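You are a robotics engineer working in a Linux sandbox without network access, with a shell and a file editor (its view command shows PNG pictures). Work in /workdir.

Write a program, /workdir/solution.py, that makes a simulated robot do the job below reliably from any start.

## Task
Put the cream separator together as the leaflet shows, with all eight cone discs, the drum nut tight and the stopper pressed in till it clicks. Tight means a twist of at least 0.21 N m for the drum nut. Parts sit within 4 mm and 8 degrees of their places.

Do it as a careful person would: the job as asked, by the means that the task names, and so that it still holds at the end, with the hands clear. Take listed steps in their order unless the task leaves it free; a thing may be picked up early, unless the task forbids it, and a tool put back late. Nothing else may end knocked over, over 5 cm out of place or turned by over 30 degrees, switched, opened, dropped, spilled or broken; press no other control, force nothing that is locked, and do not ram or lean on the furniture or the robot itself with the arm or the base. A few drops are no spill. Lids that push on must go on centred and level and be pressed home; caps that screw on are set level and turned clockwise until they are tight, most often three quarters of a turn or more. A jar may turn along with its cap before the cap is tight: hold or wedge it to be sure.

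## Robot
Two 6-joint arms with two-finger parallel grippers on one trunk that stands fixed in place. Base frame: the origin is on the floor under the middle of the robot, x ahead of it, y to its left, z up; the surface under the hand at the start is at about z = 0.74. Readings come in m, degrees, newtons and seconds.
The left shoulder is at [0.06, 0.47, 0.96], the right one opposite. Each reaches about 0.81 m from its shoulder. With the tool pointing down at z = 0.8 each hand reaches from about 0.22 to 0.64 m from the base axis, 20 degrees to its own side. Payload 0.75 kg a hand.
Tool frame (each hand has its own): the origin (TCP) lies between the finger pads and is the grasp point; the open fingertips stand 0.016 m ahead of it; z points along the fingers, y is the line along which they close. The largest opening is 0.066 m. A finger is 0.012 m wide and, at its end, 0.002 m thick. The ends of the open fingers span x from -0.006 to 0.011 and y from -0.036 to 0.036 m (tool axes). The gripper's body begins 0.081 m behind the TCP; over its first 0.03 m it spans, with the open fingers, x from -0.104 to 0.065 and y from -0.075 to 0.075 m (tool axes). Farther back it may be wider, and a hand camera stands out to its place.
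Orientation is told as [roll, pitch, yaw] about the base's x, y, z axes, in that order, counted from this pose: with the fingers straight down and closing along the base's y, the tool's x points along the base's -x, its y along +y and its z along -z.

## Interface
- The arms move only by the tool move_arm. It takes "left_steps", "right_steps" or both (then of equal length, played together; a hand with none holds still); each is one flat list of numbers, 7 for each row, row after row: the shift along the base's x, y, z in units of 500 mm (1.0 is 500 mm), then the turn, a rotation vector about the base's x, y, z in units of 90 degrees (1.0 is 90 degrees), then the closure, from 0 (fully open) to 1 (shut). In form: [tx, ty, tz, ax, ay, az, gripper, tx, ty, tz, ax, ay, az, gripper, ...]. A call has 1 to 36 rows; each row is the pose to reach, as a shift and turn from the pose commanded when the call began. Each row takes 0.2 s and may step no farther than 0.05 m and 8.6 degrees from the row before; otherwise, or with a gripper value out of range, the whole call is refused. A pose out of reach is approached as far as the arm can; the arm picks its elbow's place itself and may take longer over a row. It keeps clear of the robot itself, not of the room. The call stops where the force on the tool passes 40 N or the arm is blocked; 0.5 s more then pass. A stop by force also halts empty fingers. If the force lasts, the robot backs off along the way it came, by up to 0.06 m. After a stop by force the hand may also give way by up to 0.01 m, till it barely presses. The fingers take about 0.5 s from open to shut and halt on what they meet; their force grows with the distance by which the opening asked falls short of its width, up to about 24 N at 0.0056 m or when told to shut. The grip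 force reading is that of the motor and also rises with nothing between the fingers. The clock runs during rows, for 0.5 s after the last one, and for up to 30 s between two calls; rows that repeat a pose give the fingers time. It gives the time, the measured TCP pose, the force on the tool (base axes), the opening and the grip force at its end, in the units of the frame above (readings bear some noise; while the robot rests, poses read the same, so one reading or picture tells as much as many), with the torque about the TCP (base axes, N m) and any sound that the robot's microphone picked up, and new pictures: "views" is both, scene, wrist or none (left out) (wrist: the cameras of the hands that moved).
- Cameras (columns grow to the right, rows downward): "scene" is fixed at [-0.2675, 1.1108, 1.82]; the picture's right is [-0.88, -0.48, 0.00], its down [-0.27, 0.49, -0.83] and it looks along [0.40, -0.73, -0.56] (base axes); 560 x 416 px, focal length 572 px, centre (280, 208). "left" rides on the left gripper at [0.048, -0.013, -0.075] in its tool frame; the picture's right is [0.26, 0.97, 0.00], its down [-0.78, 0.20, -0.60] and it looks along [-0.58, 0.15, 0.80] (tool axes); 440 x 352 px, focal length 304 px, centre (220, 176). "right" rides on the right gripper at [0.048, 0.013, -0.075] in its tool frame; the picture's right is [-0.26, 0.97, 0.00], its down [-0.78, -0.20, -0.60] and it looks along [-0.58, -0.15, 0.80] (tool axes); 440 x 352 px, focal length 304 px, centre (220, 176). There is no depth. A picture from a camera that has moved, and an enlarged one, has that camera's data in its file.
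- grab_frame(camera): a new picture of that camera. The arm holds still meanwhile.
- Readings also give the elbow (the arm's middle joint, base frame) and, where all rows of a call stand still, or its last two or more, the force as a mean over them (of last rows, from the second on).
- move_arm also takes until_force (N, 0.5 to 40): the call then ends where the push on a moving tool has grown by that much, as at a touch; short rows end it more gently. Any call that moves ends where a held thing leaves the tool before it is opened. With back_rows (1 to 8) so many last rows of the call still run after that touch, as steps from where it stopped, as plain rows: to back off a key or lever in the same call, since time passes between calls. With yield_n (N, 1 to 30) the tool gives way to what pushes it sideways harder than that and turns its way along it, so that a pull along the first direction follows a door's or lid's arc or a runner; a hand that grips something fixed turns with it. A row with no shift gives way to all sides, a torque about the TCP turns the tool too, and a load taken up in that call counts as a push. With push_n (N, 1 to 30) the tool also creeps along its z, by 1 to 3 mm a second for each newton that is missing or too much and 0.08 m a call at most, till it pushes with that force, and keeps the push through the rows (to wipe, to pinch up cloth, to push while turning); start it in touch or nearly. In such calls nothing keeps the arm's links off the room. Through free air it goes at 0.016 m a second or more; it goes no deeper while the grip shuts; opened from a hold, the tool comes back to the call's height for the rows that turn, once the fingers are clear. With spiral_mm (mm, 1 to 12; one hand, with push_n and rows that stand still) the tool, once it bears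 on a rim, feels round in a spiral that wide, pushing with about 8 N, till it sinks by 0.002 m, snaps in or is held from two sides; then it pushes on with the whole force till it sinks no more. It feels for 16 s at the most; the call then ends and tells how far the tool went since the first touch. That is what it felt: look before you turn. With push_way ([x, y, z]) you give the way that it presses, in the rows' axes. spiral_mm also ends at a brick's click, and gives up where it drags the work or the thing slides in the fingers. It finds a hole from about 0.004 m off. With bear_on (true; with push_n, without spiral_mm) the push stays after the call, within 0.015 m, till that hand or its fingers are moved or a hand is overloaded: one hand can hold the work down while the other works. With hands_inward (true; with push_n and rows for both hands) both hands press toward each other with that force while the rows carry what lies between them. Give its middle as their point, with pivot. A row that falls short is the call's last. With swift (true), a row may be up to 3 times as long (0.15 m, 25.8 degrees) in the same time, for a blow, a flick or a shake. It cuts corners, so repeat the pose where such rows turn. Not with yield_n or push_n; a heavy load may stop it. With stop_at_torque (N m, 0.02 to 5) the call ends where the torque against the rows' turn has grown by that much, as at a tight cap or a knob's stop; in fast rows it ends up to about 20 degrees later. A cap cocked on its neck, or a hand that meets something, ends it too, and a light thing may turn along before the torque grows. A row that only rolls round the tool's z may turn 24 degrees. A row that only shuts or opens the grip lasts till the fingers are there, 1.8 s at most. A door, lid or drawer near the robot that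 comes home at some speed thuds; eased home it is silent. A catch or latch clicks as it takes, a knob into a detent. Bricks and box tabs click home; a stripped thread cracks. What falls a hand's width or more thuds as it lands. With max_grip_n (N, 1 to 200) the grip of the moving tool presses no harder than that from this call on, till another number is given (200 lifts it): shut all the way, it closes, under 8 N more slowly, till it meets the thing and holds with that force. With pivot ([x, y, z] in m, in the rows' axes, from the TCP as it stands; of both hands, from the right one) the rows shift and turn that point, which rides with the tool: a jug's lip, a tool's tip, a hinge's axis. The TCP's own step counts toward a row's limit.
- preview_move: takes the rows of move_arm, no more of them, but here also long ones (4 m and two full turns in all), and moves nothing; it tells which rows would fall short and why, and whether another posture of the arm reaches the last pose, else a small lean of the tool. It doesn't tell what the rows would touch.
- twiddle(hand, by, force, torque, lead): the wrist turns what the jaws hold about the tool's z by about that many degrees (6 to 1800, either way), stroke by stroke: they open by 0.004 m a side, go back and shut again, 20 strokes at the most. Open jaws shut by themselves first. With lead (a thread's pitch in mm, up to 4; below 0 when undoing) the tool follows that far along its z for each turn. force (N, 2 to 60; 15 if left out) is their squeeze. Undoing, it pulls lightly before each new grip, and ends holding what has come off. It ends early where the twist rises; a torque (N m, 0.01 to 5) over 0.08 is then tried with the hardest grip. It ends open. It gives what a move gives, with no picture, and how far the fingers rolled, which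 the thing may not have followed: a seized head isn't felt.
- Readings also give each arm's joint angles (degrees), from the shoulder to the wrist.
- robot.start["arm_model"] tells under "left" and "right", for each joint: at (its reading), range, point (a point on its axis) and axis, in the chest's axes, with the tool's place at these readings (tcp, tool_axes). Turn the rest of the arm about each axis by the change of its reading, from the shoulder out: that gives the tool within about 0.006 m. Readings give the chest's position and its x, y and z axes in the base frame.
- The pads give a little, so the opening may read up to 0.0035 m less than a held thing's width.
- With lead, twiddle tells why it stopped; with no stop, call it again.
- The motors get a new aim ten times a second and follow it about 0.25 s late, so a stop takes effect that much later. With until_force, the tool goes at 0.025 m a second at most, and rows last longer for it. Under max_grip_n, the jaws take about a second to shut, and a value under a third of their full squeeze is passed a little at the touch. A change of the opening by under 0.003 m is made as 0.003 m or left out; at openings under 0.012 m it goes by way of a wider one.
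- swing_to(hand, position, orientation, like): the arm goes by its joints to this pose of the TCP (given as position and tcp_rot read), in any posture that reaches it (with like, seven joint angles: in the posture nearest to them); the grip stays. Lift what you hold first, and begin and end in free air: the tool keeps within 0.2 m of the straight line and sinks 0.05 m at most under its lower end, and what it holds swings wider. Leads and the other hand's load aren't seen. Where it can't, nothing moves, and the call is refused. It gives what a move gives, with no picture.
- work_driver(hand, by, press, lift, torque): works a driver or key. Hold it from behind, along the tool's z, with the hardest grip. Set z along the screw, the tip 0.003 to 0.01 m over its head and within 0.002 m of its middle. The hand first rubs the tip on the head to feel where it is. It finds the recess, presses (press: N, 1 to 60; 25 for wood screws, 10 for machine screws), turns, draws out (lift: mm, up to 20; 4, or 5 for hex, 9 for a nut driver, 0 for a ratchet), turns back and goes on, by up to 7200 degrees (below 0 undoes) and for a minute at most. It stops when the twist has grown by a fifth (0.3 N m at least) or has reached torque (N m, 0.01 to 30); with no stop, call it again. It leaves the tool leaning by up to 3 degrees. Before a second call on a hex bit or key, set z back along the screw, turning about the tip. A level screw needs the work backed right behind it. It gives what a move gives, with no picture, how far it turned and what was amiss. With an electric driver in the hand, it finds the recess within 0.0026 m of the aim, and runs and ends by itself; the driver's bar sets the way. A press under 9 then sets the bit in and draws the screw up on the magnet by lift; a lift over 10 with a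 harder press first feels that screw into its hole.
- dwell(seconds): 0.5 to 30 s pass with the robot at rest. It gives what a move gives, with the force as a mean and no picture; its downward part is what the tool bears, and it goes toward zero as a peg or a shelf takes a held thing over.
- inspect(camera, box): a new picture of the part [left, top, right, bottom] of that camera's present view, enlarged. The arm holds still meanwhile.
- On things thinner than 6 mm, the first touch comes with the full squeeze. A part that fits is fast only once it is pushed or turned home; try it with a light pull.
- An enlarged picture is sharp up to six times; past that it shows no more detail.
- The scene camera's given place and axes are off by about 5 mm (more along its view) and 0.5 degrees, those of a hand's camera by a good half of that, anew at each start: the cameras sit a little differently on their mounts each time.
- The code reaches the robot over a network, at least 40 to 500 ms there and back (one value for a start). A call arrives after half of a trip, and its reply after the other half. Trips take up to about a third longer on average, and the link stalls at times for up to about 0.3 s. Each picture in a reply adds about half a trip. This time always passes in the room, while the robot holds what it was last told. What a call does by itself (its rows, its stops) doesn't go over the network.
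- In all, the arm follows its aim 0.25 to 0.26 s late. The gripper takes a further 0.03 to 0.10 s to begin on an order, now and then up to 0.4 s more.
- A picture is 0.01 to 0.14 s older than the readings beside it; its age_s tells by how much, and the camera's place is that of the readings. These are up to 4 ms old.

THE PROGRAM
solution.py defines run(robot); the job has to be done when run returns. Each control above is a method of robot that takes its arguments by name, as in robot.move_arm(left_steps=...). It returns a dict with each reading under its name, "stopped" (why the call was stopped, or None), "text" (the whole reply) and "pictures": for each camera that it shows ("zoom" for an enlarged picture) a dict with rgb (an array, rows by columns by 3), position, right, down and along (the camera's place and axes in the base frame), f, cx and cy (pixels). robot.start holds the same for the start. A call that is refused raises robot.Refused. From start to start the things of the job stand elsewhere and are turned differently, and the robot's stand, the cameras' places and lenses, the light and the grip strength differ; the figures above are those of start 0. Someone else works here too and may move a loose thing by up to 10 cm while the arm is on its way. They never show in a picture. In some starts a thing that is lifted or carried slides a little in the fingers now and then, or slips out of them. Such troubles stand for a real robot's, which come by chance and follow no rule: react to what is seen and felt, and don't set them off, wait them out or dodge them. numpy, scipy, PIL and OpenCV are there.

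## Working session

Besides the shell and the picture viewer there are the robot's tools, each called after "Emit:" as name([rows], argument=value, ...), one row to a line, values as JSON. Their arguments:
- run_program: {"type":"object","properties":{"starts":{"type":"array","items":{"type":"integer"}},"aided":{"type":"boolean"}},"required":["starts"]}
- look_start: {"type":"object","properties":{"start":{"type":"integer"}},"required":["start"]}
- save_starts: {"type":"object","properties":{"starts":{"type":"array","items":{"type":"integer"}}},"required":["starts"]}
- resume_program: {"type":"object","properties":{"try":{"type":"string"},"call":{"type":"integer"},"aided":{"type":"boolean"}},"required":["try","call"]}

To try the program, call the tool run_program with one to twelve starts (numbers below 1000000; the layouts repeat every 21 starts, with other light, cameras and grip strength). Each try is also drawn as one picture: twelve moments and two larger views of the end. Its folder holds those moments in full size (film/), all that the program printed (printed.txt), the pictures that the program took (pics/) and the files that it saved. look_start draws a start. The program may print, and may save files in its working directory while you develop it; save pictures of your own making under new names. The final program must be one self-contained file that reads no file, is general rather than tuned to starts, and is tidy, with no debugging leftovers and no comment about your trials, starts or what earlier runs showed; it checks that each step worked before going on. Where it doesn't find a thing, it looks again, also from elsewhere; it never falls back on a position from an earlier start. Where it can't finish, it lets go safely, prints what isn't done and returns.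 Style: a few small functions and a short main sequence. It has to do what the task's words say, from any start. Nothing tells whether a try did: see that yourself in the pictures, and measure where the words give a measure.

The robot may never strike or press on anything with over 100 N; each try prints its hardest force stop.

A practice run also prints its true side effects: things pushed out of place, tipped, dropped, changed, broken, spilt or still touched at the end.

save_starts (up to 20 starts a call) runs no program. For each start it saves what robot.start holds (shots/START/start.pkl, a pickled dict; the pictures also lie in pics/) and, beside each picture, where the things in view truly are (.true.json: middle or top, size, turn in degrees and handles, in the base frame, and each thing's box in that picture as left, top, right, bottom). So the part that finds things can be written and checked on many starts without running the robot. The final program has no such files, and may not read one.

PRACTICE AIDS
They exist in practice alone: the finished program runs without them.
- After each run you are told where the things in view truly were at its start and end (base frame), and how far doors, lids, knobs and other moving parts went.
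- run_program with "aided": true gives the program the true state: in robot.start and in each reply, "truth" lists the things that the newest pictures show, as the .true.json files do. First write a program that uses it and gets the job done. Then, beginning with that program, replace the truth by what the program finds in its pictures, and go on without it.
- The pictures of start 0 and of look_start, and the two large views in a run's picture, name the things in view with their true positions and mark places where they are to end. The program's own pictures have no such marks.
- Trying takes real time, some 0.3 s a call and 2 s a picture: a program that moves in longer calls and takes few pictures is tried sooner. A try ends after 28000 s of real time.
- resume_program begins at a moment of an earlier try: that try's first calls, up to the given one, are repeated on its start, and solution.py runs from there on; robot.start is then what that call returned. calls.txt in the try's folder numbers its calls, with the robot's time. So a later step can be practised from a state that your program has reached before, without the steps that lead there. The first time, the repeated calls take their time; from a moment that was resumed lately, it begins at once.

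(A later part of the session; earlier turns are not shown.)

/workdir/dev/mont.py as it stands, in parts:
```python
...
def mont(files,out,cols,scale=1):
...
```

View /workdir/dev/m.png

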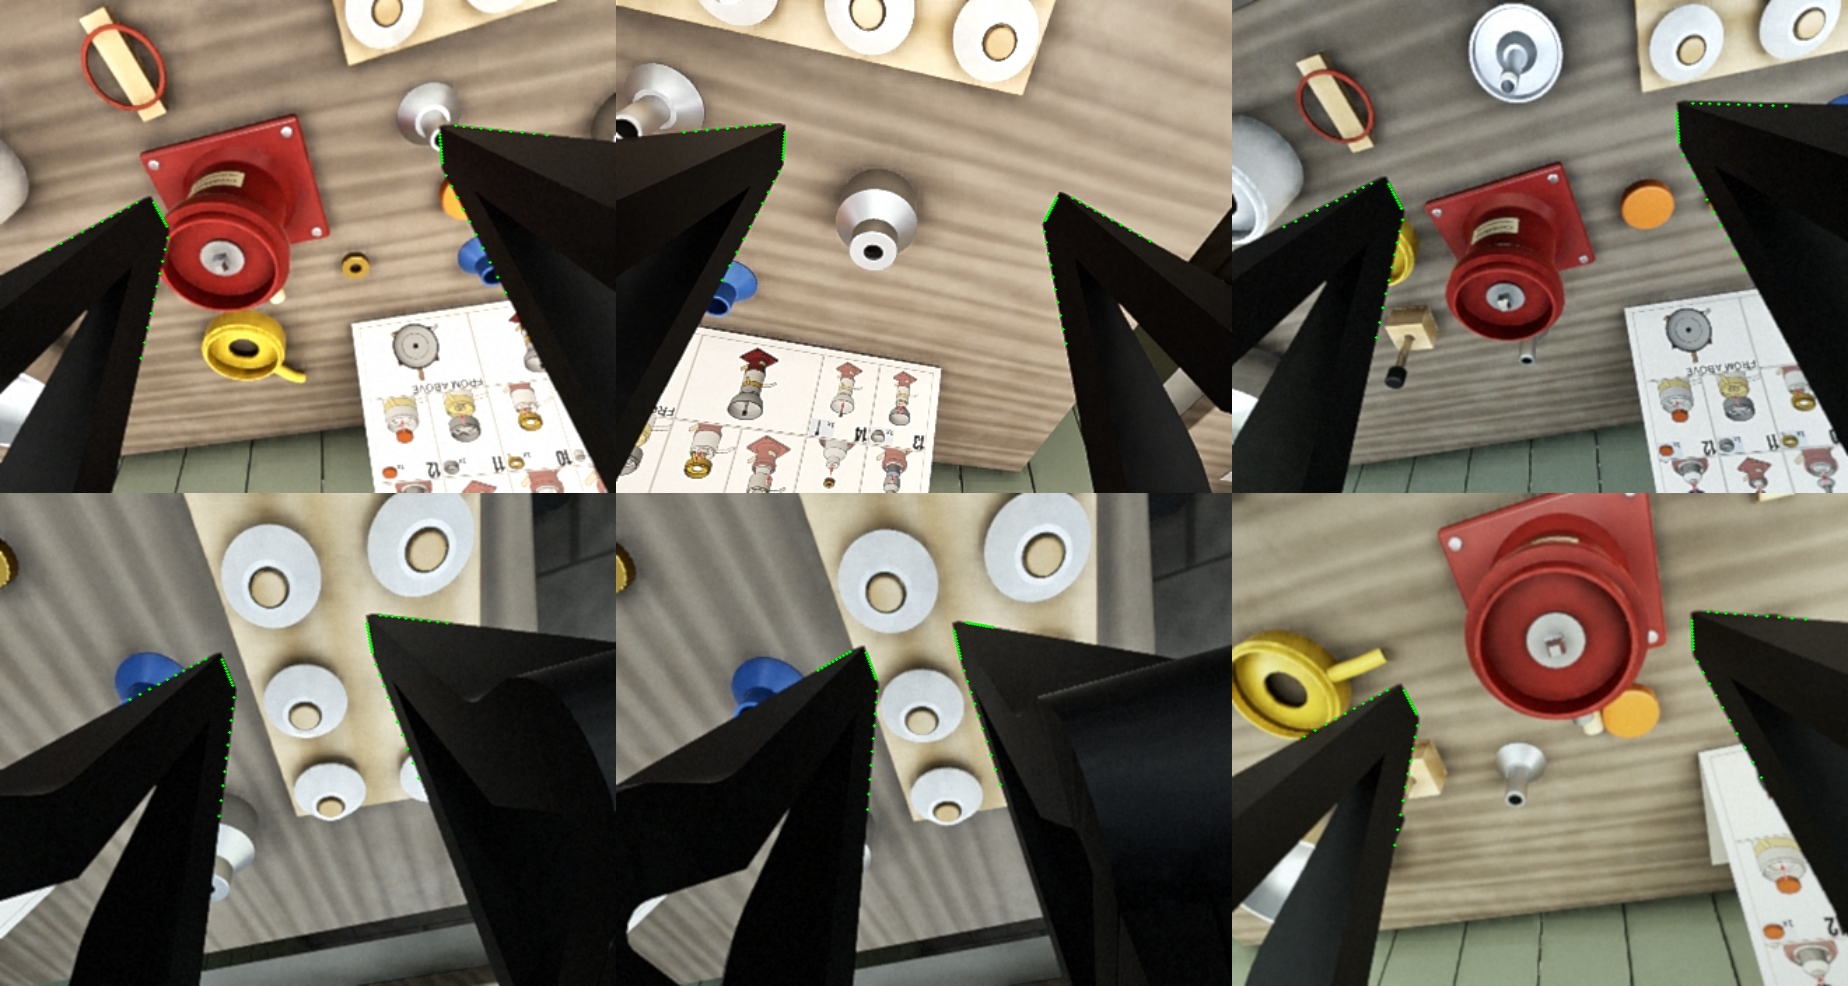

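```bash
cd /workdir; ls; ls dev runs shots/1 shots/1/pics; cat dev/explib.py; cat dev/geo.py
```

```text
dev
pics
runs
shots
solution.py
start0
dev:
a1.py
a2.py
a3.py
a4.py
a5.py
a6.py
a7.py
a8.py
a9.py
e1.py
e2.py
e3.py
explib.py
geo.py
m.png
m2.png
m3.png
mont.py
poses1.pkl
shape.py
shape2.py
th1.npy

runs:
002_start1
003_start1
004_start1
005_start1
006_start1

shots/1:
pics
start.pkl

shots/1/pics:
000_left.json
000_left.png
000_left.true.json
000_right.json
000_right.png
000_right.true.json
000_scene.json
000_scene.png
000_scene.true.json
import numpy as np, pickle, time
from scipy.spatial.transform import Rotation as Rot
R0=np.diag([-1.,1,-1])
def R_of(rpy): return Rot.from_euler('xyz',rpy,degrees=True).as_matrix()@R0
def rot(v): return Rot.from_rotvec(v).as_matrix()
def rvec(R): return Rot.from_matrix(R).as_rotvec()
def Rz(a): c,s=np.cos(a),np.sin(a);return np.array([[c,-s,0],[s,c,0],[0,0,1]])
def Ry(a): c,s=np.cos(a),np.sin(a);return np.array([[c,0,s],[0,1,0],[-s,0,c]])
def Rx(a): c,s=np.cos(a),np.sin(a);return np.array([[1,0,0],[0,c,-s],[0,s,c]])
D=np.pi/180
def tool(yaw,tilt=0,roll=0): return Rz(yaw*D)@Ry(-tilt*D)@Rx(roll*D)@R0
LO=np.array([-175,-104,2,-175,-105,-175])*D;HI=np.array([175,70,178,175,126,175])*D
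UP=np.hypot(.06,.3);BEND=np.arctan2(.06,.3)
def fk(q,s):
    p=np.array([.06,-.47*s,.96]);R=Rz(q[0])@Ry(q[1])
    p=p+R@[.06,0,.3];R=R@Ry(q[2]);p=p+R@[0,0,.3];R=R@Rz(q[3])@Ry(q[4])@Rz(q[5])
    return p+R@[0,0,.1997],R
def ik(p,R,s):
    w=p-R[:,2]*.1997-[.06,-.47*s,.96];r=np.hypot(*w[:2]);d=np.linalg.norm(w)
    c=(d*d-UP*UP-.09)/(.6*UP)
    if abs(c)>1: return None
    e=np.arccos(c);a=np.arctan2(r,w[2])-np.arctan2(.3*np.sin(e),UP+.3*np.cos(e))
    q=[np.arctan2(w[1],w[0]),a-BEND,e+BEND]
    M=(Rz(q[0])@Ry(q[1]+q[2])).T@R
    return np.array(q+[np.arctan2(M[1,2],M[0,2]),np.arccos(M[2,2]),np.arctan2(M[2,1],-M[2,0])])
def okq(q,m=6): return q is not None and (q>LO+m*D).all() and (q<HI-m*D).all() and q[2]>30*D and q[4]>20*D and abs(q[3])<80*D
LOG=[]
class Arm:
    def __init__(s,robot,name):
        s.r=robot;s.n=name;s.last=robot.start;s.g=0;s.s=1 if name=='right' else -1
        s.cam=np.array([.048,.013*s.s,-.075]);s.along=np.array([-.58,-.15*s.s,.8])
        s.cq=s.q();s.off=np.zeros(6)
    def pose(s): return np.array(s.last[s.n+'_position']),R_of(s.last[s.n+'_tcp_rot'])
    def q(s): return np.array(s.last[s.n+'_joint angles'])[[0,1,3,4,5,6]]*D*[s.s,1,1,s.s,1,s.s]
    def play(s,Q,G=None,tag='',**kw):
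        for i in range(0,len(Q),36):
            cp,cR=fk(s.cq,s.s);rows=[]
            for j,q in enumerate(Q[i:i+36]):
                p,R=fk(q,s.s);rows+=list((p-cp)/.5)+list(rvec(R@cR.T)/D/90)+[s.g if G is None else G[i+j]]
            k2=dict(kw)
            if i+36<len(Q): k2.pop('views',None)
            q0=s.q()
            s.last=s.r.move_arm(**{s.n+'_steps':[float(x) for x in rows]},**k2)
            s.cq=q
            LOG.append(dict(arm=s.n,cq=s.cq,q0=q0,q=s.q(),rep=s.last,tag=tag,Q=Q[i:i+36],g=s.g))
            x=[t for t in s.last['text'].split('\n') if not t.startswith(('left_','right_','chest','time')) and 'allow a turn' not in t]
            if x: print(tag,x)
            if s.last['stopped']: break
        return s.last
    def goq(s,q,g=None,hold=0,**kw):
        if g is not None: s.g=g
        for n in range(1,200):
            Q=[s.cq+(q-s.cq)*k/n for k in range(n+1)];F=[fk(a,s.s) for a in Q]
            if all(np.linalg.norm(a[0]-b[0])<.045 and np.linalg.norm(rvec(a[1]@b[1].T))<8*D for a,b in zip(F,F[1:])): break
        return s.play(Q[1:]+[q]*hold,**kw)
    def go(s,p,R,g=None,hold=0,step=.02,**kw):
        if g is not None: s.g=g
        cp,cR=fk(s.cq+s.off,s.s);w=rvec(R@cR.T);d=np.array(p)-cp
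        n=max(1,int(np.ceil(max(np.linalg.norm(d)/step,np.linalg.norm(w)/D/7))))
        Q=[ik(cp+d*k/n,rot(w*k/n)@cR,s.s)-s.off for k in range(1,n+1)]
        return s.play(Q+Q[-1:]*hold,**kw)
    def pic(s,tag='',box=None,cam=None):
        r=s.r.inspect(camera=cam or s.n,box=box) if box else s.r.grab_frame(camera=cam or s.n)
        LOG.append(dict(arm=s.n,cq=s.cq,q=s.q(),rep={**s.last,**r},tag=tag,g=s.g))
        return r
def save(robot):
    pickle.dump(dict(start=robot.start,log=LOG),open('log.pkl','wb'))
import numpy as np, cv2
from scipy.spatial.transform import Rotation as Rot
from scipy import ndimage
R0=np.diag([-1.,1,-1])
def R_of(rpy): return Rot.from_euler('xyz',rpy,degrees=True).as_matrix()@R0
def rot(v): return Rot.from_rotvec(v).as_matrix()
def rvec(R): return Rot.from_matrix(R).as_rotvec()
def Rz(a): return rot([0,0,a])
def Ry(a): return rot([0,a,0])
def fk(q,side):
    s=1 if side=='right' else -1
    q=np.radians(np.array(q,float)[[0,1,3,4,5,6]])*[s,1,1,s,1,s]
    p=np.array([.06,-.47*s,.96]);R=Rz(q[0])@Ry(q[1])
    p=p+R@[.06,0,.3];R=R@Ry(q[2]);p=p+R@[0,0,.3];R=R@Rz(q[3])@Ry(q[4])@Rz(q[5])
    return p+R@[0,0,.1997],R
def hidden(P,eye,prof,eps=.0006):
    """P (n,3), eye (3), prof (m,2) polyline r,z"""
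    D=eye-P;Ln=np.linalg.norm(D,axis=1,keepdims=True);D=D/Ln
    r0,z0=prof[:-1].T;dr,dz=np.diff(prof,axis=0).T
    dz=np.where(abs(dz)<1e-6,1e-6,dz)
    k=dr/dz
    u=r0+k*(P[:,2:]-z0);v=k*D[:,2:]
    a=(D[:,:2]**2).sum(1,keepdims=True)-v*v
    b=(P[:,:2]*D[:,:2]).sum(1,keepdims=True)-u*v
    c=(P[:,:2]**2).sum(1,keepdims=True)-u*u
    disc=b*b-a*c;s=np.sqrt(np.maximum(disc,0))
    out=np.zeros(len(P),bool)
    for t in ((-b+s)/a,(-b-s)/a):
        f=(P[:,2:]+t*D[:,2:]-z0)/dz
        out|=((disc>0)&(t>eps)&(t<Ln)&(f>=0)&(f<=1)).any(1)
    return out
def contour(prof,edges,eye,step,sil=True):
    Ps=[];Ts=[];ids=[]
    for i in edges:
        r,z=prof[i];n=max(12,int(2*np.pi*r/step));a=np.arange(n)*2*np.pi/n
        Ps.append(np.c_[r*np.cos(a),r*np.sin(a),np.full(n,z)]);Ts.append(np.c_[-np.sin(a),np.cos(a),0*a]);ids+=[i]*n
    nc=len(ids)
    rho=np.hypot(*eye[:2]);az=np.arctan2(eye[1],eye[0])
    for j,((r0,z0),(r1,z1)) in enumerate(zip(prof[:-1],prof[1:])):
        if not sil or abs(z1-z0)<.003: continue
        c=(r0+(r1-r0)*(eye[2]-z0)/(z1-z0))/max(rho,1e-9)
        if abs(c)>=.97: continue
        n=max(1,int(np.hypot(r1-r0,z1-z0)/step));f=(np.arange(n)+.5)/n
        for a in (az+np.arccos(c),az-np.arccos(c)):
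            r=r0+(r1-r0)*f
            Ps.append(np.c_[r*np.cos(a),r*np.sin(a),z0+(z1-z0)*f])
            t=np.array([(r1-r0)*np.cos(a),(r1-r0)*np.sin(a),z1-z0]);Ts.append(np.tile(t/np.linalg.norm(t),(n,1)));ids+=[100+j]*n
    P=np.vstack(Ps);T=np.vstack(Ts);ids=np.array(ids)
    v=~hidden(P,eye,prof)
    return P[v],T[v],ids[v]
class Cam:
    def __init__(s,p):
        s.pos=np.array(p['position'],float);A=np.array([p['right'],p['down'],p['along']],float)
        s.A=Rot.from_matrix(A).as_matrix();s.f=p['f'];s.c=np.array([p['cx'],p['cy']])-.5
        s.rgb=p['rgb'];s.im=cv2.GaussianBlur(np.sqrt(p['rgb'].astype(np.float32))*16,(0,0),.7)
        s.dark=cv2.dilate((cv2.GaussianBlur(p['rgb'],(0,0),1.5).max(2)<30).astype(np.uint8),np.ones((7,7)))
    def proj(s,P):
        c=(P-s.pos)@s.A.T
        return c[:,:2]/np.maximum(c[:,2:],1e-3)*s.f+s.c
def search(cam,P,T,L,usedark=True):
    uv=cam.proj(P);t=cam.proj(P+1e-4*T)-uv;t/=np.linalg.norm(t,axis=1,keepdims=True)+1e-12
    n=np.c_[t[:,1],-t[:,0]]
    h,w=cam.im.shape[:2]
    ok=(uv[:,0]>2)&(uv[:,0]<w-3)&(uv[:,1]>2)&(uv[:,1]<h-3)
    if usedark: ok[ok]=cam.dark[uv[ok,1].astype(int),uv[ok,0].astype(int)]==0
    s=np.arange(-L-1,L+1.01,.5)
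    g=(uv[:,None]+s[None,:,None]*n[:,None]).astype(np.float32)
    pr=cv2.remap(cam.im,g[...,0],g[...,1],cv2.INTER_CUBIC,borderMode=cv2.BORDER_REPLICATE)
    G=np.linalg.norm(pr[:,2:]-pr[:,:-2],axis=2);s=s[1:-1]
    peak=(G[:,1:-1]>=G[:,2:])&(G[:,1:-1]>G[:,:-2])
    sc=np.where(peak,np.minimum(G[:,1:-1],25)*np.exp(-.5*(s[1:-1]/(.6*L))**2),0)
    k=sc.argmax(1)+1;i=np.arange(len(k))
    a,b,c=G[i,k-1],G[i,k],G[i,k+1]
    d=s[k]+.25*(a-c)/np.minimum(a-2*b+c,-1e-6)
    ok&=(b>5)&(sc.max(1)>0)
    return uv+d[:,None]*n,n,ok,b
def chain(q,side):
    """q 6 rad (signed). returns axes, points, tcp, R"""
    s=1 if side=='right' else -1
    p=np.array([.06,-.47*s,.96]);R=np.eye(3);ax=[];pt=[]
    for a,k,off in zip(q,(2,1,1,2,1,2),([0,0,0],[.06,0,.3],[0,0,.3],[0,0,0],[0,0,0],[0,0,.1997])):
        ax.append(R[:,k]);pt.append(p);e=np.zeros(3);e[k]=a;R=R@rot(e);p=p+R@off
    return np.array(ax),np.array(pt),p,R
def qq(q,side):
    s=1 if side=='right' else -1
    return np.radians(np.array(q,float)[[0,1,3,4,5,6]])*[s,1,1,s,1,s]
MOUNT={s:(np.array([.048,.013*k,-.075])) for s,k in(('right',1),('left',-1))}
def torques(q,side):
    ax,pt,p,R=chain(q,side)
    w=pt[3];e=pt[2];S=pt[1]
    ms=[(.8,S+(e-S)*.7,1),(.7,e+(w-e)*.6,2),(.9,w+R[:,2]*.08,5)]
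    return np.array([sum(ax[j]@np.cross(c-pt[j],[0,0,-9.81*m]) for m,c,k in ms if k>=j) for j in range(6)])
def truecam(th,q,side,tp,tR,pos,A):
    """th: 6 offsets, 6 mount, 3 base shift, 4 compliance"""
    tau=torques(q,side)
    dq=th[:6].copy();dq[1:5]+=th[15:19]*tau[1:5]
    _,_,p0,R0_=chain(q,side);_,_,p1,R1=chain(q+dq,side)
    Q=R1@R0_.T;p=tp+p1-p0+th[12:15]
    R=Q@tR
    return p+Q@(pos-tp)+R@th[6:9],A@Q.T@rot(R@th[9:12]).T,p,R
```

View /workdir/start0/pics/000_scene.png

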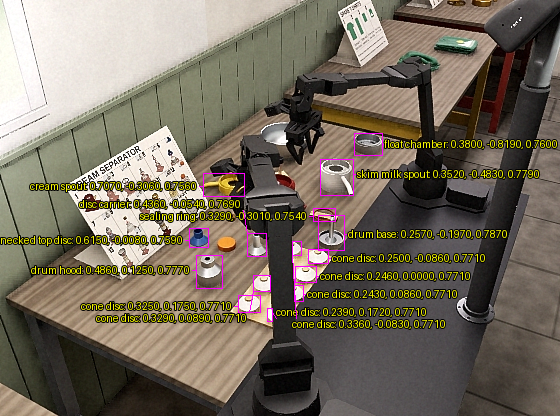

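```bash
cd /workdir; ls runs/005_start1/pics | head -80 | tr '\n' ' '; cat dev/mont.py; cat shots/1/pics/000_scene.true.json | head -c 1500; python3 -c "
import pickle
L=pickle.load(open('runs/005_start1/log.pkl','rb'))['log']
print([(i,l['tag']) for i,l in enumerate(L) if l['rep'].get('pictures')])
"
```

```text
000_left.json 000_left.png 000_right.json 000_right.png 000_scene.json 000_scene.png 005_right.json 005_right.png 006_zoom.json 006_zoom.png 009_right.json 009_right.png 011_zoom.json 011_zoom.png 014_right.json 014_right.png 015_zoom.json 015_zoom.png 019_right.json 019_right.png 020_zoom.json 020_zoom.png 024_right.json 024_right.png 025_zoom.json 025_zoom.png 029_right.json 029_right.png 030_zoom.json 030_zoom.png 034_right.json 034_right.png 035_zoom.json 035_zoom.png 039_right.json 039_right.png 040_zoom.json 040_zoom.png 044_right.json 044_right.png 045_zoom.json 045_zoom.png 049_right.json 049_right.png 050_zoom.json 050_zoom.png 053_right.json 053_right.png 055_zoom.json 055_zoom.png 059_right.json 059_right.png 060_zoom.json 060_zoom.png 064_right.json 064_right.png 065_zoom.json 065_zoom.png 069_right.json 069_right.png 070_zoom.json 070_zoom.png 074_right.json 074_right.png 075_zoom.json 075_zoom.png 079_right.json 079_right.png 080_zoom.json 080_zoom.png 084_right.json 084_right.png 085_zoom.json 085_zoom.png 088_right.json 088_right.png 090_zoom.json 090_zoom.png 094_right.json 094_right.png import sys,cv2,numpy as np
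def mont(files,out,cols,scale=1):
    ims=[cv2.imread(f) if isinstance(f,str) else f for f in files]
    ims=[cv2.resize(i,None,fx=scale,fy=scale,interpolation=cv2.INTER_CUBIC if scale>1 else cv2.INTER_AREA) for i in ims]
    h=max(i.shape[0] for i in ims);w=max(i.shape[1] for i in ims)
    rows=(len(ims)+cols-1)//cols
    M=np.zeros((rows*h,cols*w,3),np.uint8)
    for k,i in enumerate(ims):
        M[k//cols*h:k//cols*h+i.shape[0],k%cols*w:k%cols*w+i.shape[1]]=i
    cv2.imwrite(out,M)
if __name__=='__main__':
    mont(sys.argv[4:],sys.argv[1],int(sys.argv[2]),float(sys.argv[3]))
{"time_s": 0.0, "things": [{"name": "drum base", "centre": [0.342, -0.226, 0.787], "size": [0.078, 0.078, 0.095], "yaw": 59.0, "tilt": 0, "foot_top_z": [0.74, 0.835], "box": [326, 191, 358, 231]}, {"name": "sealing ring", "centre": [0.33, -0.401, 0.754], "size": [0.07, 0.07, 0.004], "yaw": -92.0, "tilt": 0, "foot_top_z": [0.752, 0.756], "box": [343, 171, 365, 180]}, {"name": "disc carrier", "centre": [0.686, -0.342, 0.769], "size": [0.058, 0.058, 0.058], "yaw": -62.0, "tilt": 0, "foot_top_z": [0.74, 0.798], "box": [219, 150, 239, 174]}, {"name": "cone disc", "centre": [0.323, 0.176, 0.771], "size": [0.058, 0.057, 0.018], "yaw": -97.0, "tilt": 0, "foot_top_z": [0.762, 0.78], "box": [304, 352, 335, 383]}, {"name": "cone disc", "centre": [0.313, 0.091, 0.771], "size": [0.058, 0.057, 0.018], "yaw": -97.0, "tilt": 0, "foot_top_z": [0.762, 0.78], "box": [318, 315, 347, 342]}, {"name": "cone disc", "centre": [0.302, 0.006, 0.771], "size": [0.058, 0.057, 0.018], "yaw": -97.0, "tilt": 0, "foot_top_z": [0.762, 0.78], "box": [330, 282, 358, 306]}, {"name": "cone disc", "centre": [0.292, -0.08, 0.771], "size": [0.058, 0.057, 0.018], "yaw": -97.0, "tilt": 0, "foot_top_z": [0.762, 0.78], "box": [341, 252, 367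, 274]}, {"name": "cone disc", "centre": [0.408, 0.166, 0.771], "size": [0.058, 0.057, 0.018], "yaw": -97.0, "tilt": 0, "foot_top_z": [0.762, 0.78], "box": [262, 337, 292, 366]}, {"name": "cone disc", "centre": [0.398, 0.081, 0.771], "size": [0.058, 0.057, 0.018], "yaw": -97.0, "tilt":[(3, 'drum hood'), (4, 'drum hood'), (7, 'drum hood'), (8, 'drum hood'), (11, 'drum hood'), (12, 'drum hood'), (15, 'necked top disc'), (16, 'necked top disc'), (19, 'necked top disc'), (20, 'necked top disc'), (23, 'necked top disc'), (24, 'necked top disc'), (27, 'nut'), (28, 'nut'), (31, 'nut'), (32, 'nut'), (35, 'nut'), (36, 'nut'), (39, 'cone disc'), (40, 'cone disc'), (43, 'cone disc'), (44, 'cone disc'), (47, 'cone disc'), (48, 'cone disc'), (51, 'float'), (52, 'float'), (55, 'float'), (56, 'float'), (59, 'float'), (60, 'float'), (63, 'drum base'), (64, 'drum base'), (67, 'drum base'), (68, 'drum base'), (71, 'drum base'), (72, 'drum base'), (75, 'housing'), (76, 'housing'), (79, 'housing'), (80, 'housing'), (83, 'housing'), (84, 'housing'), (87, 'spindle'), (88, 'spindle'), (91, 'spindle'), (92, 'spindle'), (95, 'spindle'), (96, 'spindle'), (99, 'disc carrier'), (100, 'disc carrier'), (103, 'disc carrier'), (104, 'disc carrier'), (107, 'disc carrier'), (108, 'disc carrier'), (111, 'sealing ring'), (112, 'sealing ring'), (115, 'sealing ring'), (116, 'sealing ring'), (119, 'sealing ring'), (120, 'sealing ring'), (123, 'cream spout'), (124, 'cream spout'), (127, 'cream spout'), (128, 'cream spout'), (131, 'cream spout'), (132, 'cream spout'), (135, 'stopper'), (136, 'stopper'), (139, 'stopper'), (140, 'stopper'), (143, 'stopper'), (144, 'stopper'), (147, 'skim milk spout'), (148, 'skim milk spout'), (151, 'skim milk spout'), (152, 'skim milk spout'), (155, 'skim milk spout'), (156, 'skim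 milk spout'), (159, 'float chamber'), (160, 'float chamber'), (163, 'float chamber'), (164, 'float chamber'), (167, 'float chamber'), (168, 'float chamber'), (171, 'bowl'), (172, 'bowl'), (175, 'bowl'), (176, 'bowl'), (179, 'bowl'), (180, 'bowl')]
```

View /workdir/runs/003_start1/pics/003_zoom.png

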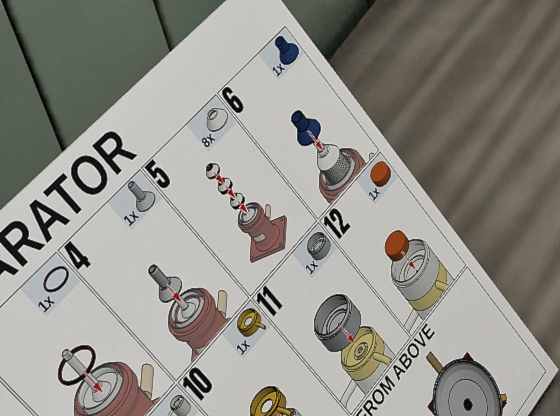

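```bash
cd /workdir; python3 - <<'E'
import pickle,sys,cv2
sys.path.insert(0,'dev')
from mont import mont
L=pickle.load(open('runs/005_start1/log.pkl','rb'))['log']
ims=[]
for i in [8,20,32,44,56,68,80,92,104,116,128,140,152,164,176]:
    p=list(L[i]['rep']['pictures'].values())[0]
    ims.append(p['rgb'][...,::-1].copy())
mont(ims,'dev/m.png',5,.8)
E
```

```text
(no output)
```

View /workdir/dev/m.png

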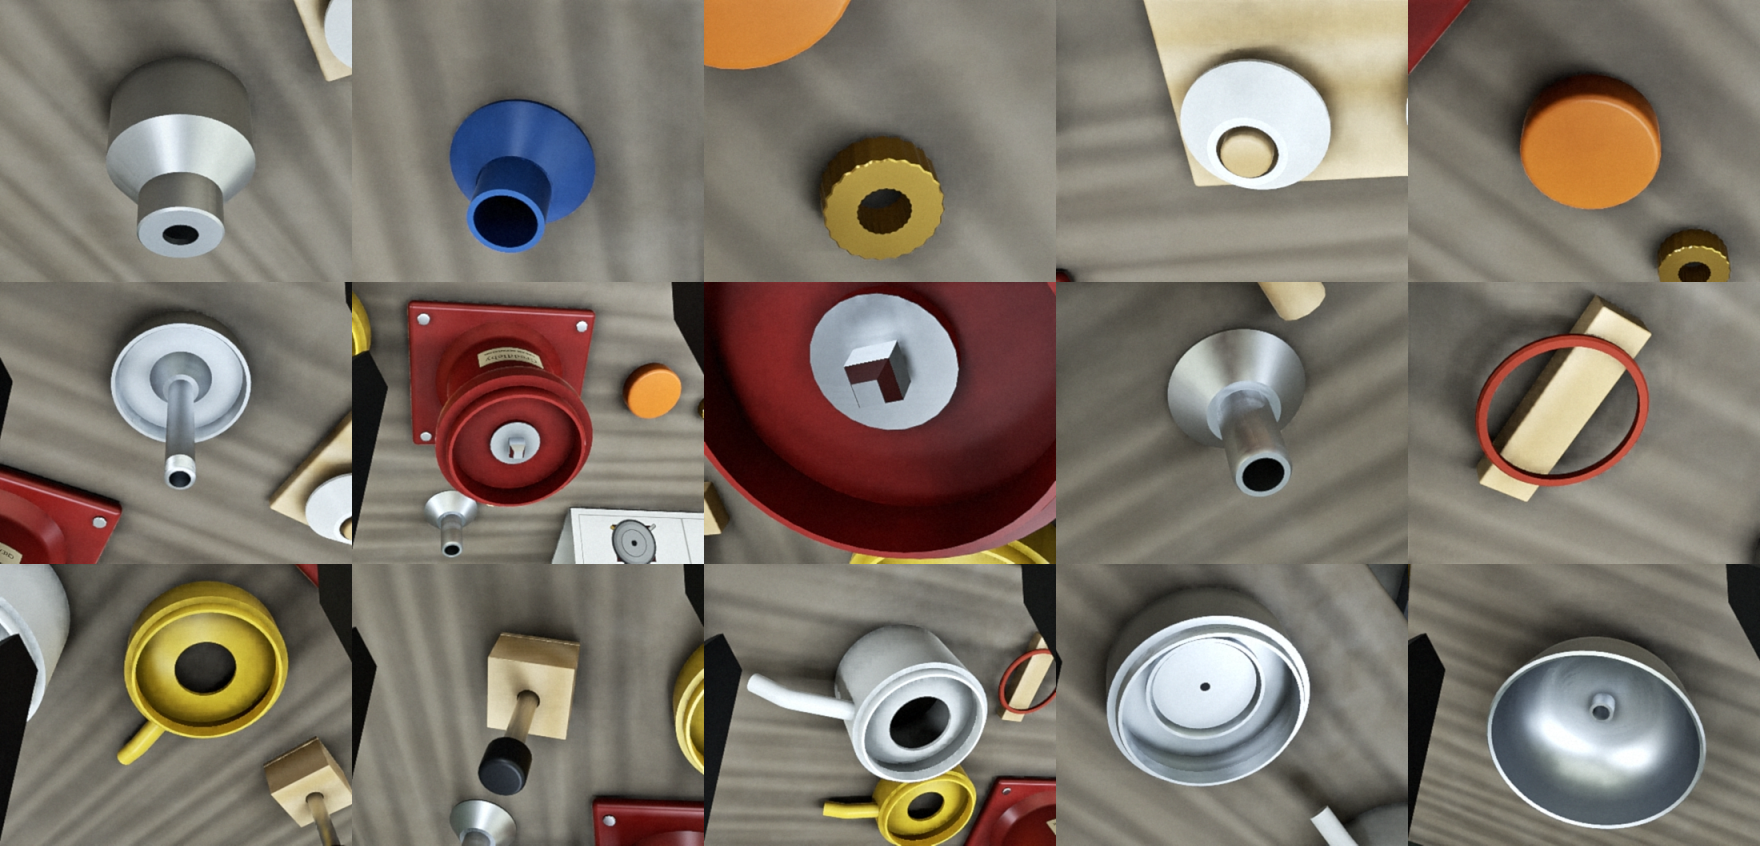

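```bash
cd /workdir; cat dev/shape2.py; cat dev/a9.py | head -60; python3 - <<'E'
import pickle,json,glob,collections
names=collections.Counter()
for s in range(20):
    st=pickle.load(open(f'shots/{s}/start.pkl','rb'))
    if s<2: print([k for k in st], st['pictures']['right'].keys(), st['pictures']['right']['position'],st['pictures']['right']['right'])
    print(s,st['chest position'],st['pictures']['right']['f'],st['pictures']['left']['f'],st['pictures']['scene']['position'],st['pictures']['scene']['f'],st['right_position'],st['left_position'])
    for f in glob.glob(f'shots/{s}/pics/*.true.json'):
        for t in json.load(open(f))['things']: names[t['name']]+=1
print(names)
E
```

```text
from shape import *
for t in d['start']['truth']:
    if 'spout' in t['name']:
        a=np.radians(t['yaw']);C[t['name']][:2]-=(t['size'][0]-.108)/2*np.array([np.cos(a),np.sin(a)]);print(C[t['name']]*1e3)
C['bowl']=[.6506,-.7935,.74];C['housing']=C['spindle']=[.5225,-.3006,.74];C['nut']=[.5497,-.0713,.74]
Ls=(4,3,3,2,2,2)
ims=[]
ims+=fit('cream spout',([('a',0),('a','h'),('b2','h'),('b','H'),('c','H'),('c','f'),('i','f'),('i','f-2')],dict(a=54,h=25,b=49,b2=49.5,H=33,c=46,f=16,i=22)),[0,1,2,3,4,5,6],('a',),Ls)[1:]
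ims+=fit('skim milk spout',([('a',0),('a','h'),('b2','h'),('b','H'),('c','H'),('c','f'),('i','f'),('i','f-2')],dict(a=54,h=71,b=49,b2=49.5,H=79,c=46,f=60,i=26)),[0,1,2,3,4,5,6],('a',),Ls)[1:]
ims+=fit('float chamber',([('a',0),('a','h'),('b2','h'),('b','H'),('c','H'),('c','f'),('d','f'),('d','g'),('e','g'),('e','f'),('i','f')],dict(a=54,h=33,b=49,b2=49.5,H=41,c=46,f=11,d=33.5,e=31,g=15,i=3)),[0,1,2,3,4,7,8,10],('a',),Ls)[1:]
ims+=fit('bowl',([('f',0),('f','g'),('a2','H-60'),('a3','H-45'),('a4','H-30'),('a5','H-15'),('a','H'),('b','H'),(70,30),(10,10),('s','k'),('i','k')],dict(f=54,g=10,a=92,b=88.5,H=84,s=9.5,i=6.5,k=22,a2=68,a3=79,a4=86,a5=90)),[0,6,7,10,11],('f',),(5,4,3,2,2))[1:]
ims+=fit('housing',([('k',10),('w',20),('w',92),('a','h0'),('a','h'),('b','h'),('b','H'),('c','H'),('c','f'),('d','f+2'),(0,'f+2')],dict(k=59,w=47,a=56.3,h0=100,h=116,b=48.5,H=124,c=45.5,f=108,d=18)),[0,4,6,7,9],(),Ls)[1:]
ims+=fit('cone disc',([('a',0),('a','t'),('b','H'),('c','H'),('c',16),('p',16),('p','Z'),(0,'Z')],dict(a=29,t=1.6,b=15,H=17.8,c=11.4,p=9.4,Z=20.5)),[0,1,2,3,6],('a','t'),(3,2,2,2))[1:]
mont(ims,'dev/m.png',4,.75)
import pickle,sys
sys.path.insert(0,'dev')
from geo import *
from mont import mont
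from scipy.optimize import least_squares
np.set_printoptions(precision=2,suppress=True,linewidth=200)
views=[]
def add(rep,side,key):
    p=rep['pictures'][side];c=Cam(p);tp=np.array(rep[side+'_position']);tR=R_of(rep[side+'_tcp_rot'])
    c.pos=tR.T@(c.pos-tp);c.A=c.A@tR;c.p0=c.pos.copy();c.A0=c.A.copy()
    views.append((c,rep[side+'_finger_gap']*1e3,key,side))
k=0
for s in range(20):
    d=pickle.load(open(f'shots/{s}/start.pkl','rb'))
    for side in('right','left'): add(d,side,k);k+=1
for side in('right','left'):
    print(np.mean([v[0].p0 for v in views if v[3]==side],0)*1e3,np.mean([v[0].A0 for v in views if v[3]==side],0).round(5).tolist())
d=pickle.load(open('runs/006_start1/log.pkl','rb'))
for l in d['log']:
    if l['tag']=='gap' and l['rep']['right_finger_gap']>.015: add(l['rep'],'right',2)
g0=np.array([6,-6,16,.5,0, .3,.33, -.3,.05],float)
def segs(g,gap):
    x0,x1,z,t,u,ax,ay,bx,by=g;o=[]
    for s in(1,-1):
        a=np.array([x0,s*(gap/2+t),z]);b=np.array([x1,s*(gap/2+u),z]);c=np.array([x0,s*(gap/2+u),z])
        o+=[(a+np.array([ax,s*ay,-1])*1.5,a+np.array([ax,s*ay,-1])*(22 if gap>25 else 12)),(c*.85+b*.15,c*.15+b*.85),(b+np.array([bx,s*by,-1])*2,b+np.array([bx,s*by,-1])*30)]
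    f=np.linspace(0,1,10)[:,None]
    P=np.vstack([a+(b-a)*f for a,b in o])*1e-3;T=np.repeat([(b-a)/np.linalg.norm(b-a) for a,b in o],10,0)
    return P,T
M=np.zeros((40,6));g=g0.copy()
def setc(c,m): c.pos=c.p0+m[:3]*1e-3;c.A=c.A0@rot(np.radians(m[3:])).T
def coarse():
  for c,gap,k,side in views[:40]:
    P,T=segs(g,gap);G=cv2.GaussianBlur(c.im.mean(2),(0,0),1.5);gx,gy=cv2.Sobel(G,-1,1,0)/8,cv2.Sobel(G,-1,0,1)/8
    dk=G<np.percentile(G,22)+25;gx*=cv2.dilate(np.uint8(dk),np.ones((5,5)));gy*=cv2.dilate(np.uint8(dk),np.ones((5,5)))
    best=(-1,);setc(c,np.zeros(6));uv=c.proj(P);t=c.proj(P+1e-4*T)-uv;t/=np.linalg.norm(t,axis=1,keepdims=True)
    for m in np.mgrid[-7:7.1:.7,-7:7.1:.7,-7:7.1:1.75].reshape(3,-1).T:
        m=c.A0.T@m;c.pos=c.p0+m*1e-3;uv=np.clip(c.proj(P).round().astype(int),0,[439,351])
        s=np.minimum(abs(gx[uv[:,1],uv[:,0]]*t[:,1]-gy[uv[:,1],uv[:,0]]*t[:,0]),12).sum()
        if s>best[0]: best=(s,m)
    M[k]=np.r_[best[1],0,0,0]
for Ls in((8,6,4),(6,4,3,2)):
  coarse()
  for L in Ls:
    obs=[]
    for c,gap,k,side in views:
        setc(c,M[k]);m,n,ok,b=search(c,*segs(g,gap),L,False);obs.append((m,n,ok&(b>12)))
    def res(x):
        g=x[:9];M=x[9:].reshape(-1,6);o=[]
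        for (c,gap,k,side),(m,n,ok) in zip(views,obs):
            setc(c,M[k]);o.append(((c.proj(segs(g,gap)[0])-m)*n).sum(1)*ok)
        return np.concatenate(o+[(M/[3,3,3,.3,.3,.3]).ravel()*.3])
    from scipy.sparse import lil_matrix
    Sp=lil_matrix((len(views)*60+240,249));Sp[:len(views)*60,:9]=1
    for i,v in enumerate(views): Sp[i*60:i*60+60,9+6*v[2]:15+6*v[2]]=1
    for i in range(240): Sp[len(views)*60+i,9+i]=1
    s=least_squares(res,np.r_[g,M.ravel()],jac_sparsity=Sp,loss='soft_l1',f_scale=.5,max_nfev=15,x_scale='jac');g=s.x[:9];M=s.x[9:].reshape(-1,6)
    print(L,g.round(3).tolist(),np.median(abs(s.fun)))
print(M.std(0),M[::2].mean(0),M[1::2].mean(0),M[2]);print(abs(s.fun[:len(views)*60]).reshape(-1,60).mean(1))
ims=[]
['stopped', 'text', 'time_s', 'left_position', 'left_tcp_rot', 'left_ft_force', 'left_moment', 'left_finger_gap', 'left_finger_force', 'left_joint angles', 'left_elbow', 'right_position', 'right_tcp_rot', 'right_ft_force', 'right_moment', 'right_finger_gap', 'right_finger_force', 'right_joint angles', 'right_elbow', 'chest position', 'chest axes', 'pictures', 'arm_model'] dict_keys(['position', 'right', 'down', 'along', 'f', 'cx', 'cy', 'age_s', 'rgb']) [ 0.2787 -0.1224  1.1343] [ 0.2501  0.9681 -0.0175]
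0 [0.0001, 0.0001, 0.96] 304.5 304.5 [-0.2675  1.1108  1.82  ] 571.5 [0.3256, -0.1362, 1.059] [0.3324, 0.1209, 1.0038]
['stopped', 'text', 'time_s', 'left_position', 'left_tcp_rot', 'left_ft_force', 'left_moment', 'left_finger_gap', 'left_finger_force', 'left_joint angles', 'left_elbow', 'right_position', 'right_tcp_rot', 'right_ft_force', 'right_moment', 'right_finger_gap', 'right_finger_force', 'right_joint angles', 'right_elbow', 'chest position', 'chest axes', 'pictures', 'arm_model'] dict_keys(['position', 'right', 'down', 'along', 'f', 'cx', 'cy', 'age_s', 'rgb']) [ 0.2541 -0.1701  1.1465] [ 0.2482  0.9685 -0.019 ]
1 [-0.0001, -0.0, 0.96] 304.5 304.5 [0.3118 0.5166 1.5465] 423.3 [0.3017, -0.1842, 1.0712] [0.2747, 0.092, 1.0701]
2 [-0.0001, -0.0, 0.9599] 304.5 304.5 [0.0922 0.4405 1.7683] 368.4 [0.2869, 0.0084, 1.0015] [0.4349, 0.4069, 1.0723]
3 [-0.0001, -0.0002, 0.9599] 304.5 304.5 [-0.0392 -0.9849  1.4573] 441.8 [0.2815, -0.0605, 1.0456] [0.3573, 0.2178, 1.0446]
4 [0.0001, -0.0, 0.96] 304.5 304.5 [-0.7206 -1.9045  2.2344] 571.5 [0.2643, -0.118, 1.0693] [0.3214, 0.1485, 1.0399]
5 [-0.0, -0.0, 0.9598] 304.5 304.5 [0.1197 0.7947 1.8359] 571.5 [0.3297, -0.1259, 1.0502] [0.3219, 0.1475, 1.0316]
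6 [0.0001, 0.0001, 0.96] 304.5 304.5 [-0.4192 -1.4993  1.8711] 571.5 [0.3355, -0.1093, 1.0337] [0.3363, 0.2491, 1.1051]
7 [-0.0002, 0.0001, 0.96] 304.5 304.5 [-0.7073 -1.3074  1.9351] 571.5 [0.309, -0.1716, 1.0609] [0.3371, 0.1053, 1.0035]
8 [-0.0001, -0.0, 0.96] 304.5 304.5 [0.1515 0.9327 1.6967] 571.5 [0.3368, -0.103, 1.0448] [0.3655, 0.2034, 1.0388]
9 [-0.0, 0.0001, 0.96] 304.5 304.5 [0.2268 0.6832 1.9816] 555.8 [0.346, -0.0628, 1.003] [0.303, 0.1837, 1.1146]
10 [-0.0001, 0.0, 0.96] 304.5 304.5 [-0.0037  1.4033  1.8018] 571.5 [0.2863, 0.0158, 1.0017] [0.3185, 0.3407, 1.0576]
11 [0.0003, 0.0, 0.96] 304.5 304.5 [-0.1098  0.1927  1.7267] 468.8 [0.395, -0.3086, 1.085] [0.3431, 0.0851, 1.0035]
12 [0.0001, 0.0002, 0.96] 304.5 304.5 [0.2803 0.6048 1.5257] 443.9 [0.3093, -0.1709, 1.1069] [0.3261, 0.1367, 1.0043]
13 [-0.0002, -0.0, 0.9601] 304.5 304.5 [-0.2436  0.2212  1.4413] 518.8 [0.4133, -0.3289, 1.0311] [0.3522, 0.0166, 1.0021]
14 [0.0001, -0.0, 0.96] 304.5 304.5 [0.0457 0.2363 1.7866] 407.7 [0.3468, -0.2332, 1.0742] [0.3337, 0.1165, 1.0504]
15 [-0.0001, 0.0001, 0.96] 304.5 304.5 [-0.0418 -1.0363  1.5365] 480.3 [0.3128, -0.2784, 1.1091] [0.2853, 0.0462, 1.0617]
16 [-0.0001, 0.0, 0.96] 304.5 304.5 [ 0.0361 -0.9941  1.4757] 437.4 [0.3277, -0.1312, 1.0046] [0.3037, 0.1832, 1.1263]
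17 [-0.0001, 0.0, 0.9601] 304.5 304.5 [0.3385 0.5408 1.6983] 446.1 [0.3385, -0.097, 1.0036] [0.3502, 0.2285, 1.046]
18 [0.0002, -0.0, 0.96] 304.5 304.5 [-0.1479  1.1888  2.1064] 571.5 [0.287, 0.0, 1.0024] [0.3626, 0.3417, 1.0426]
19 [-0.0001, -0.0, 0.9598] 304.5 304.5 [-0.0328 -1.3545  1.6592] 571.5 [0.3038, -0.1819, 1.1142] [0.3227, 0.1442, 1.004]
Counter({'cone disc': 477, 'drum base': 60, 'sealing ring': 60, 'disc carrier': 60, 'necked top disc': 60, 'drum hood': 60, 'skim milk spout': 60, 'cream spout': 60, 'float chamber': 57, 'milk float': 6})
```

```bash
cd /workdir; python3 dev/mont.py dev/m.png 5 0.7 $(for s in $(seq 0 19); do echo shots/$s/pics/000_scene.png; done)
```

```text
(no output)
```

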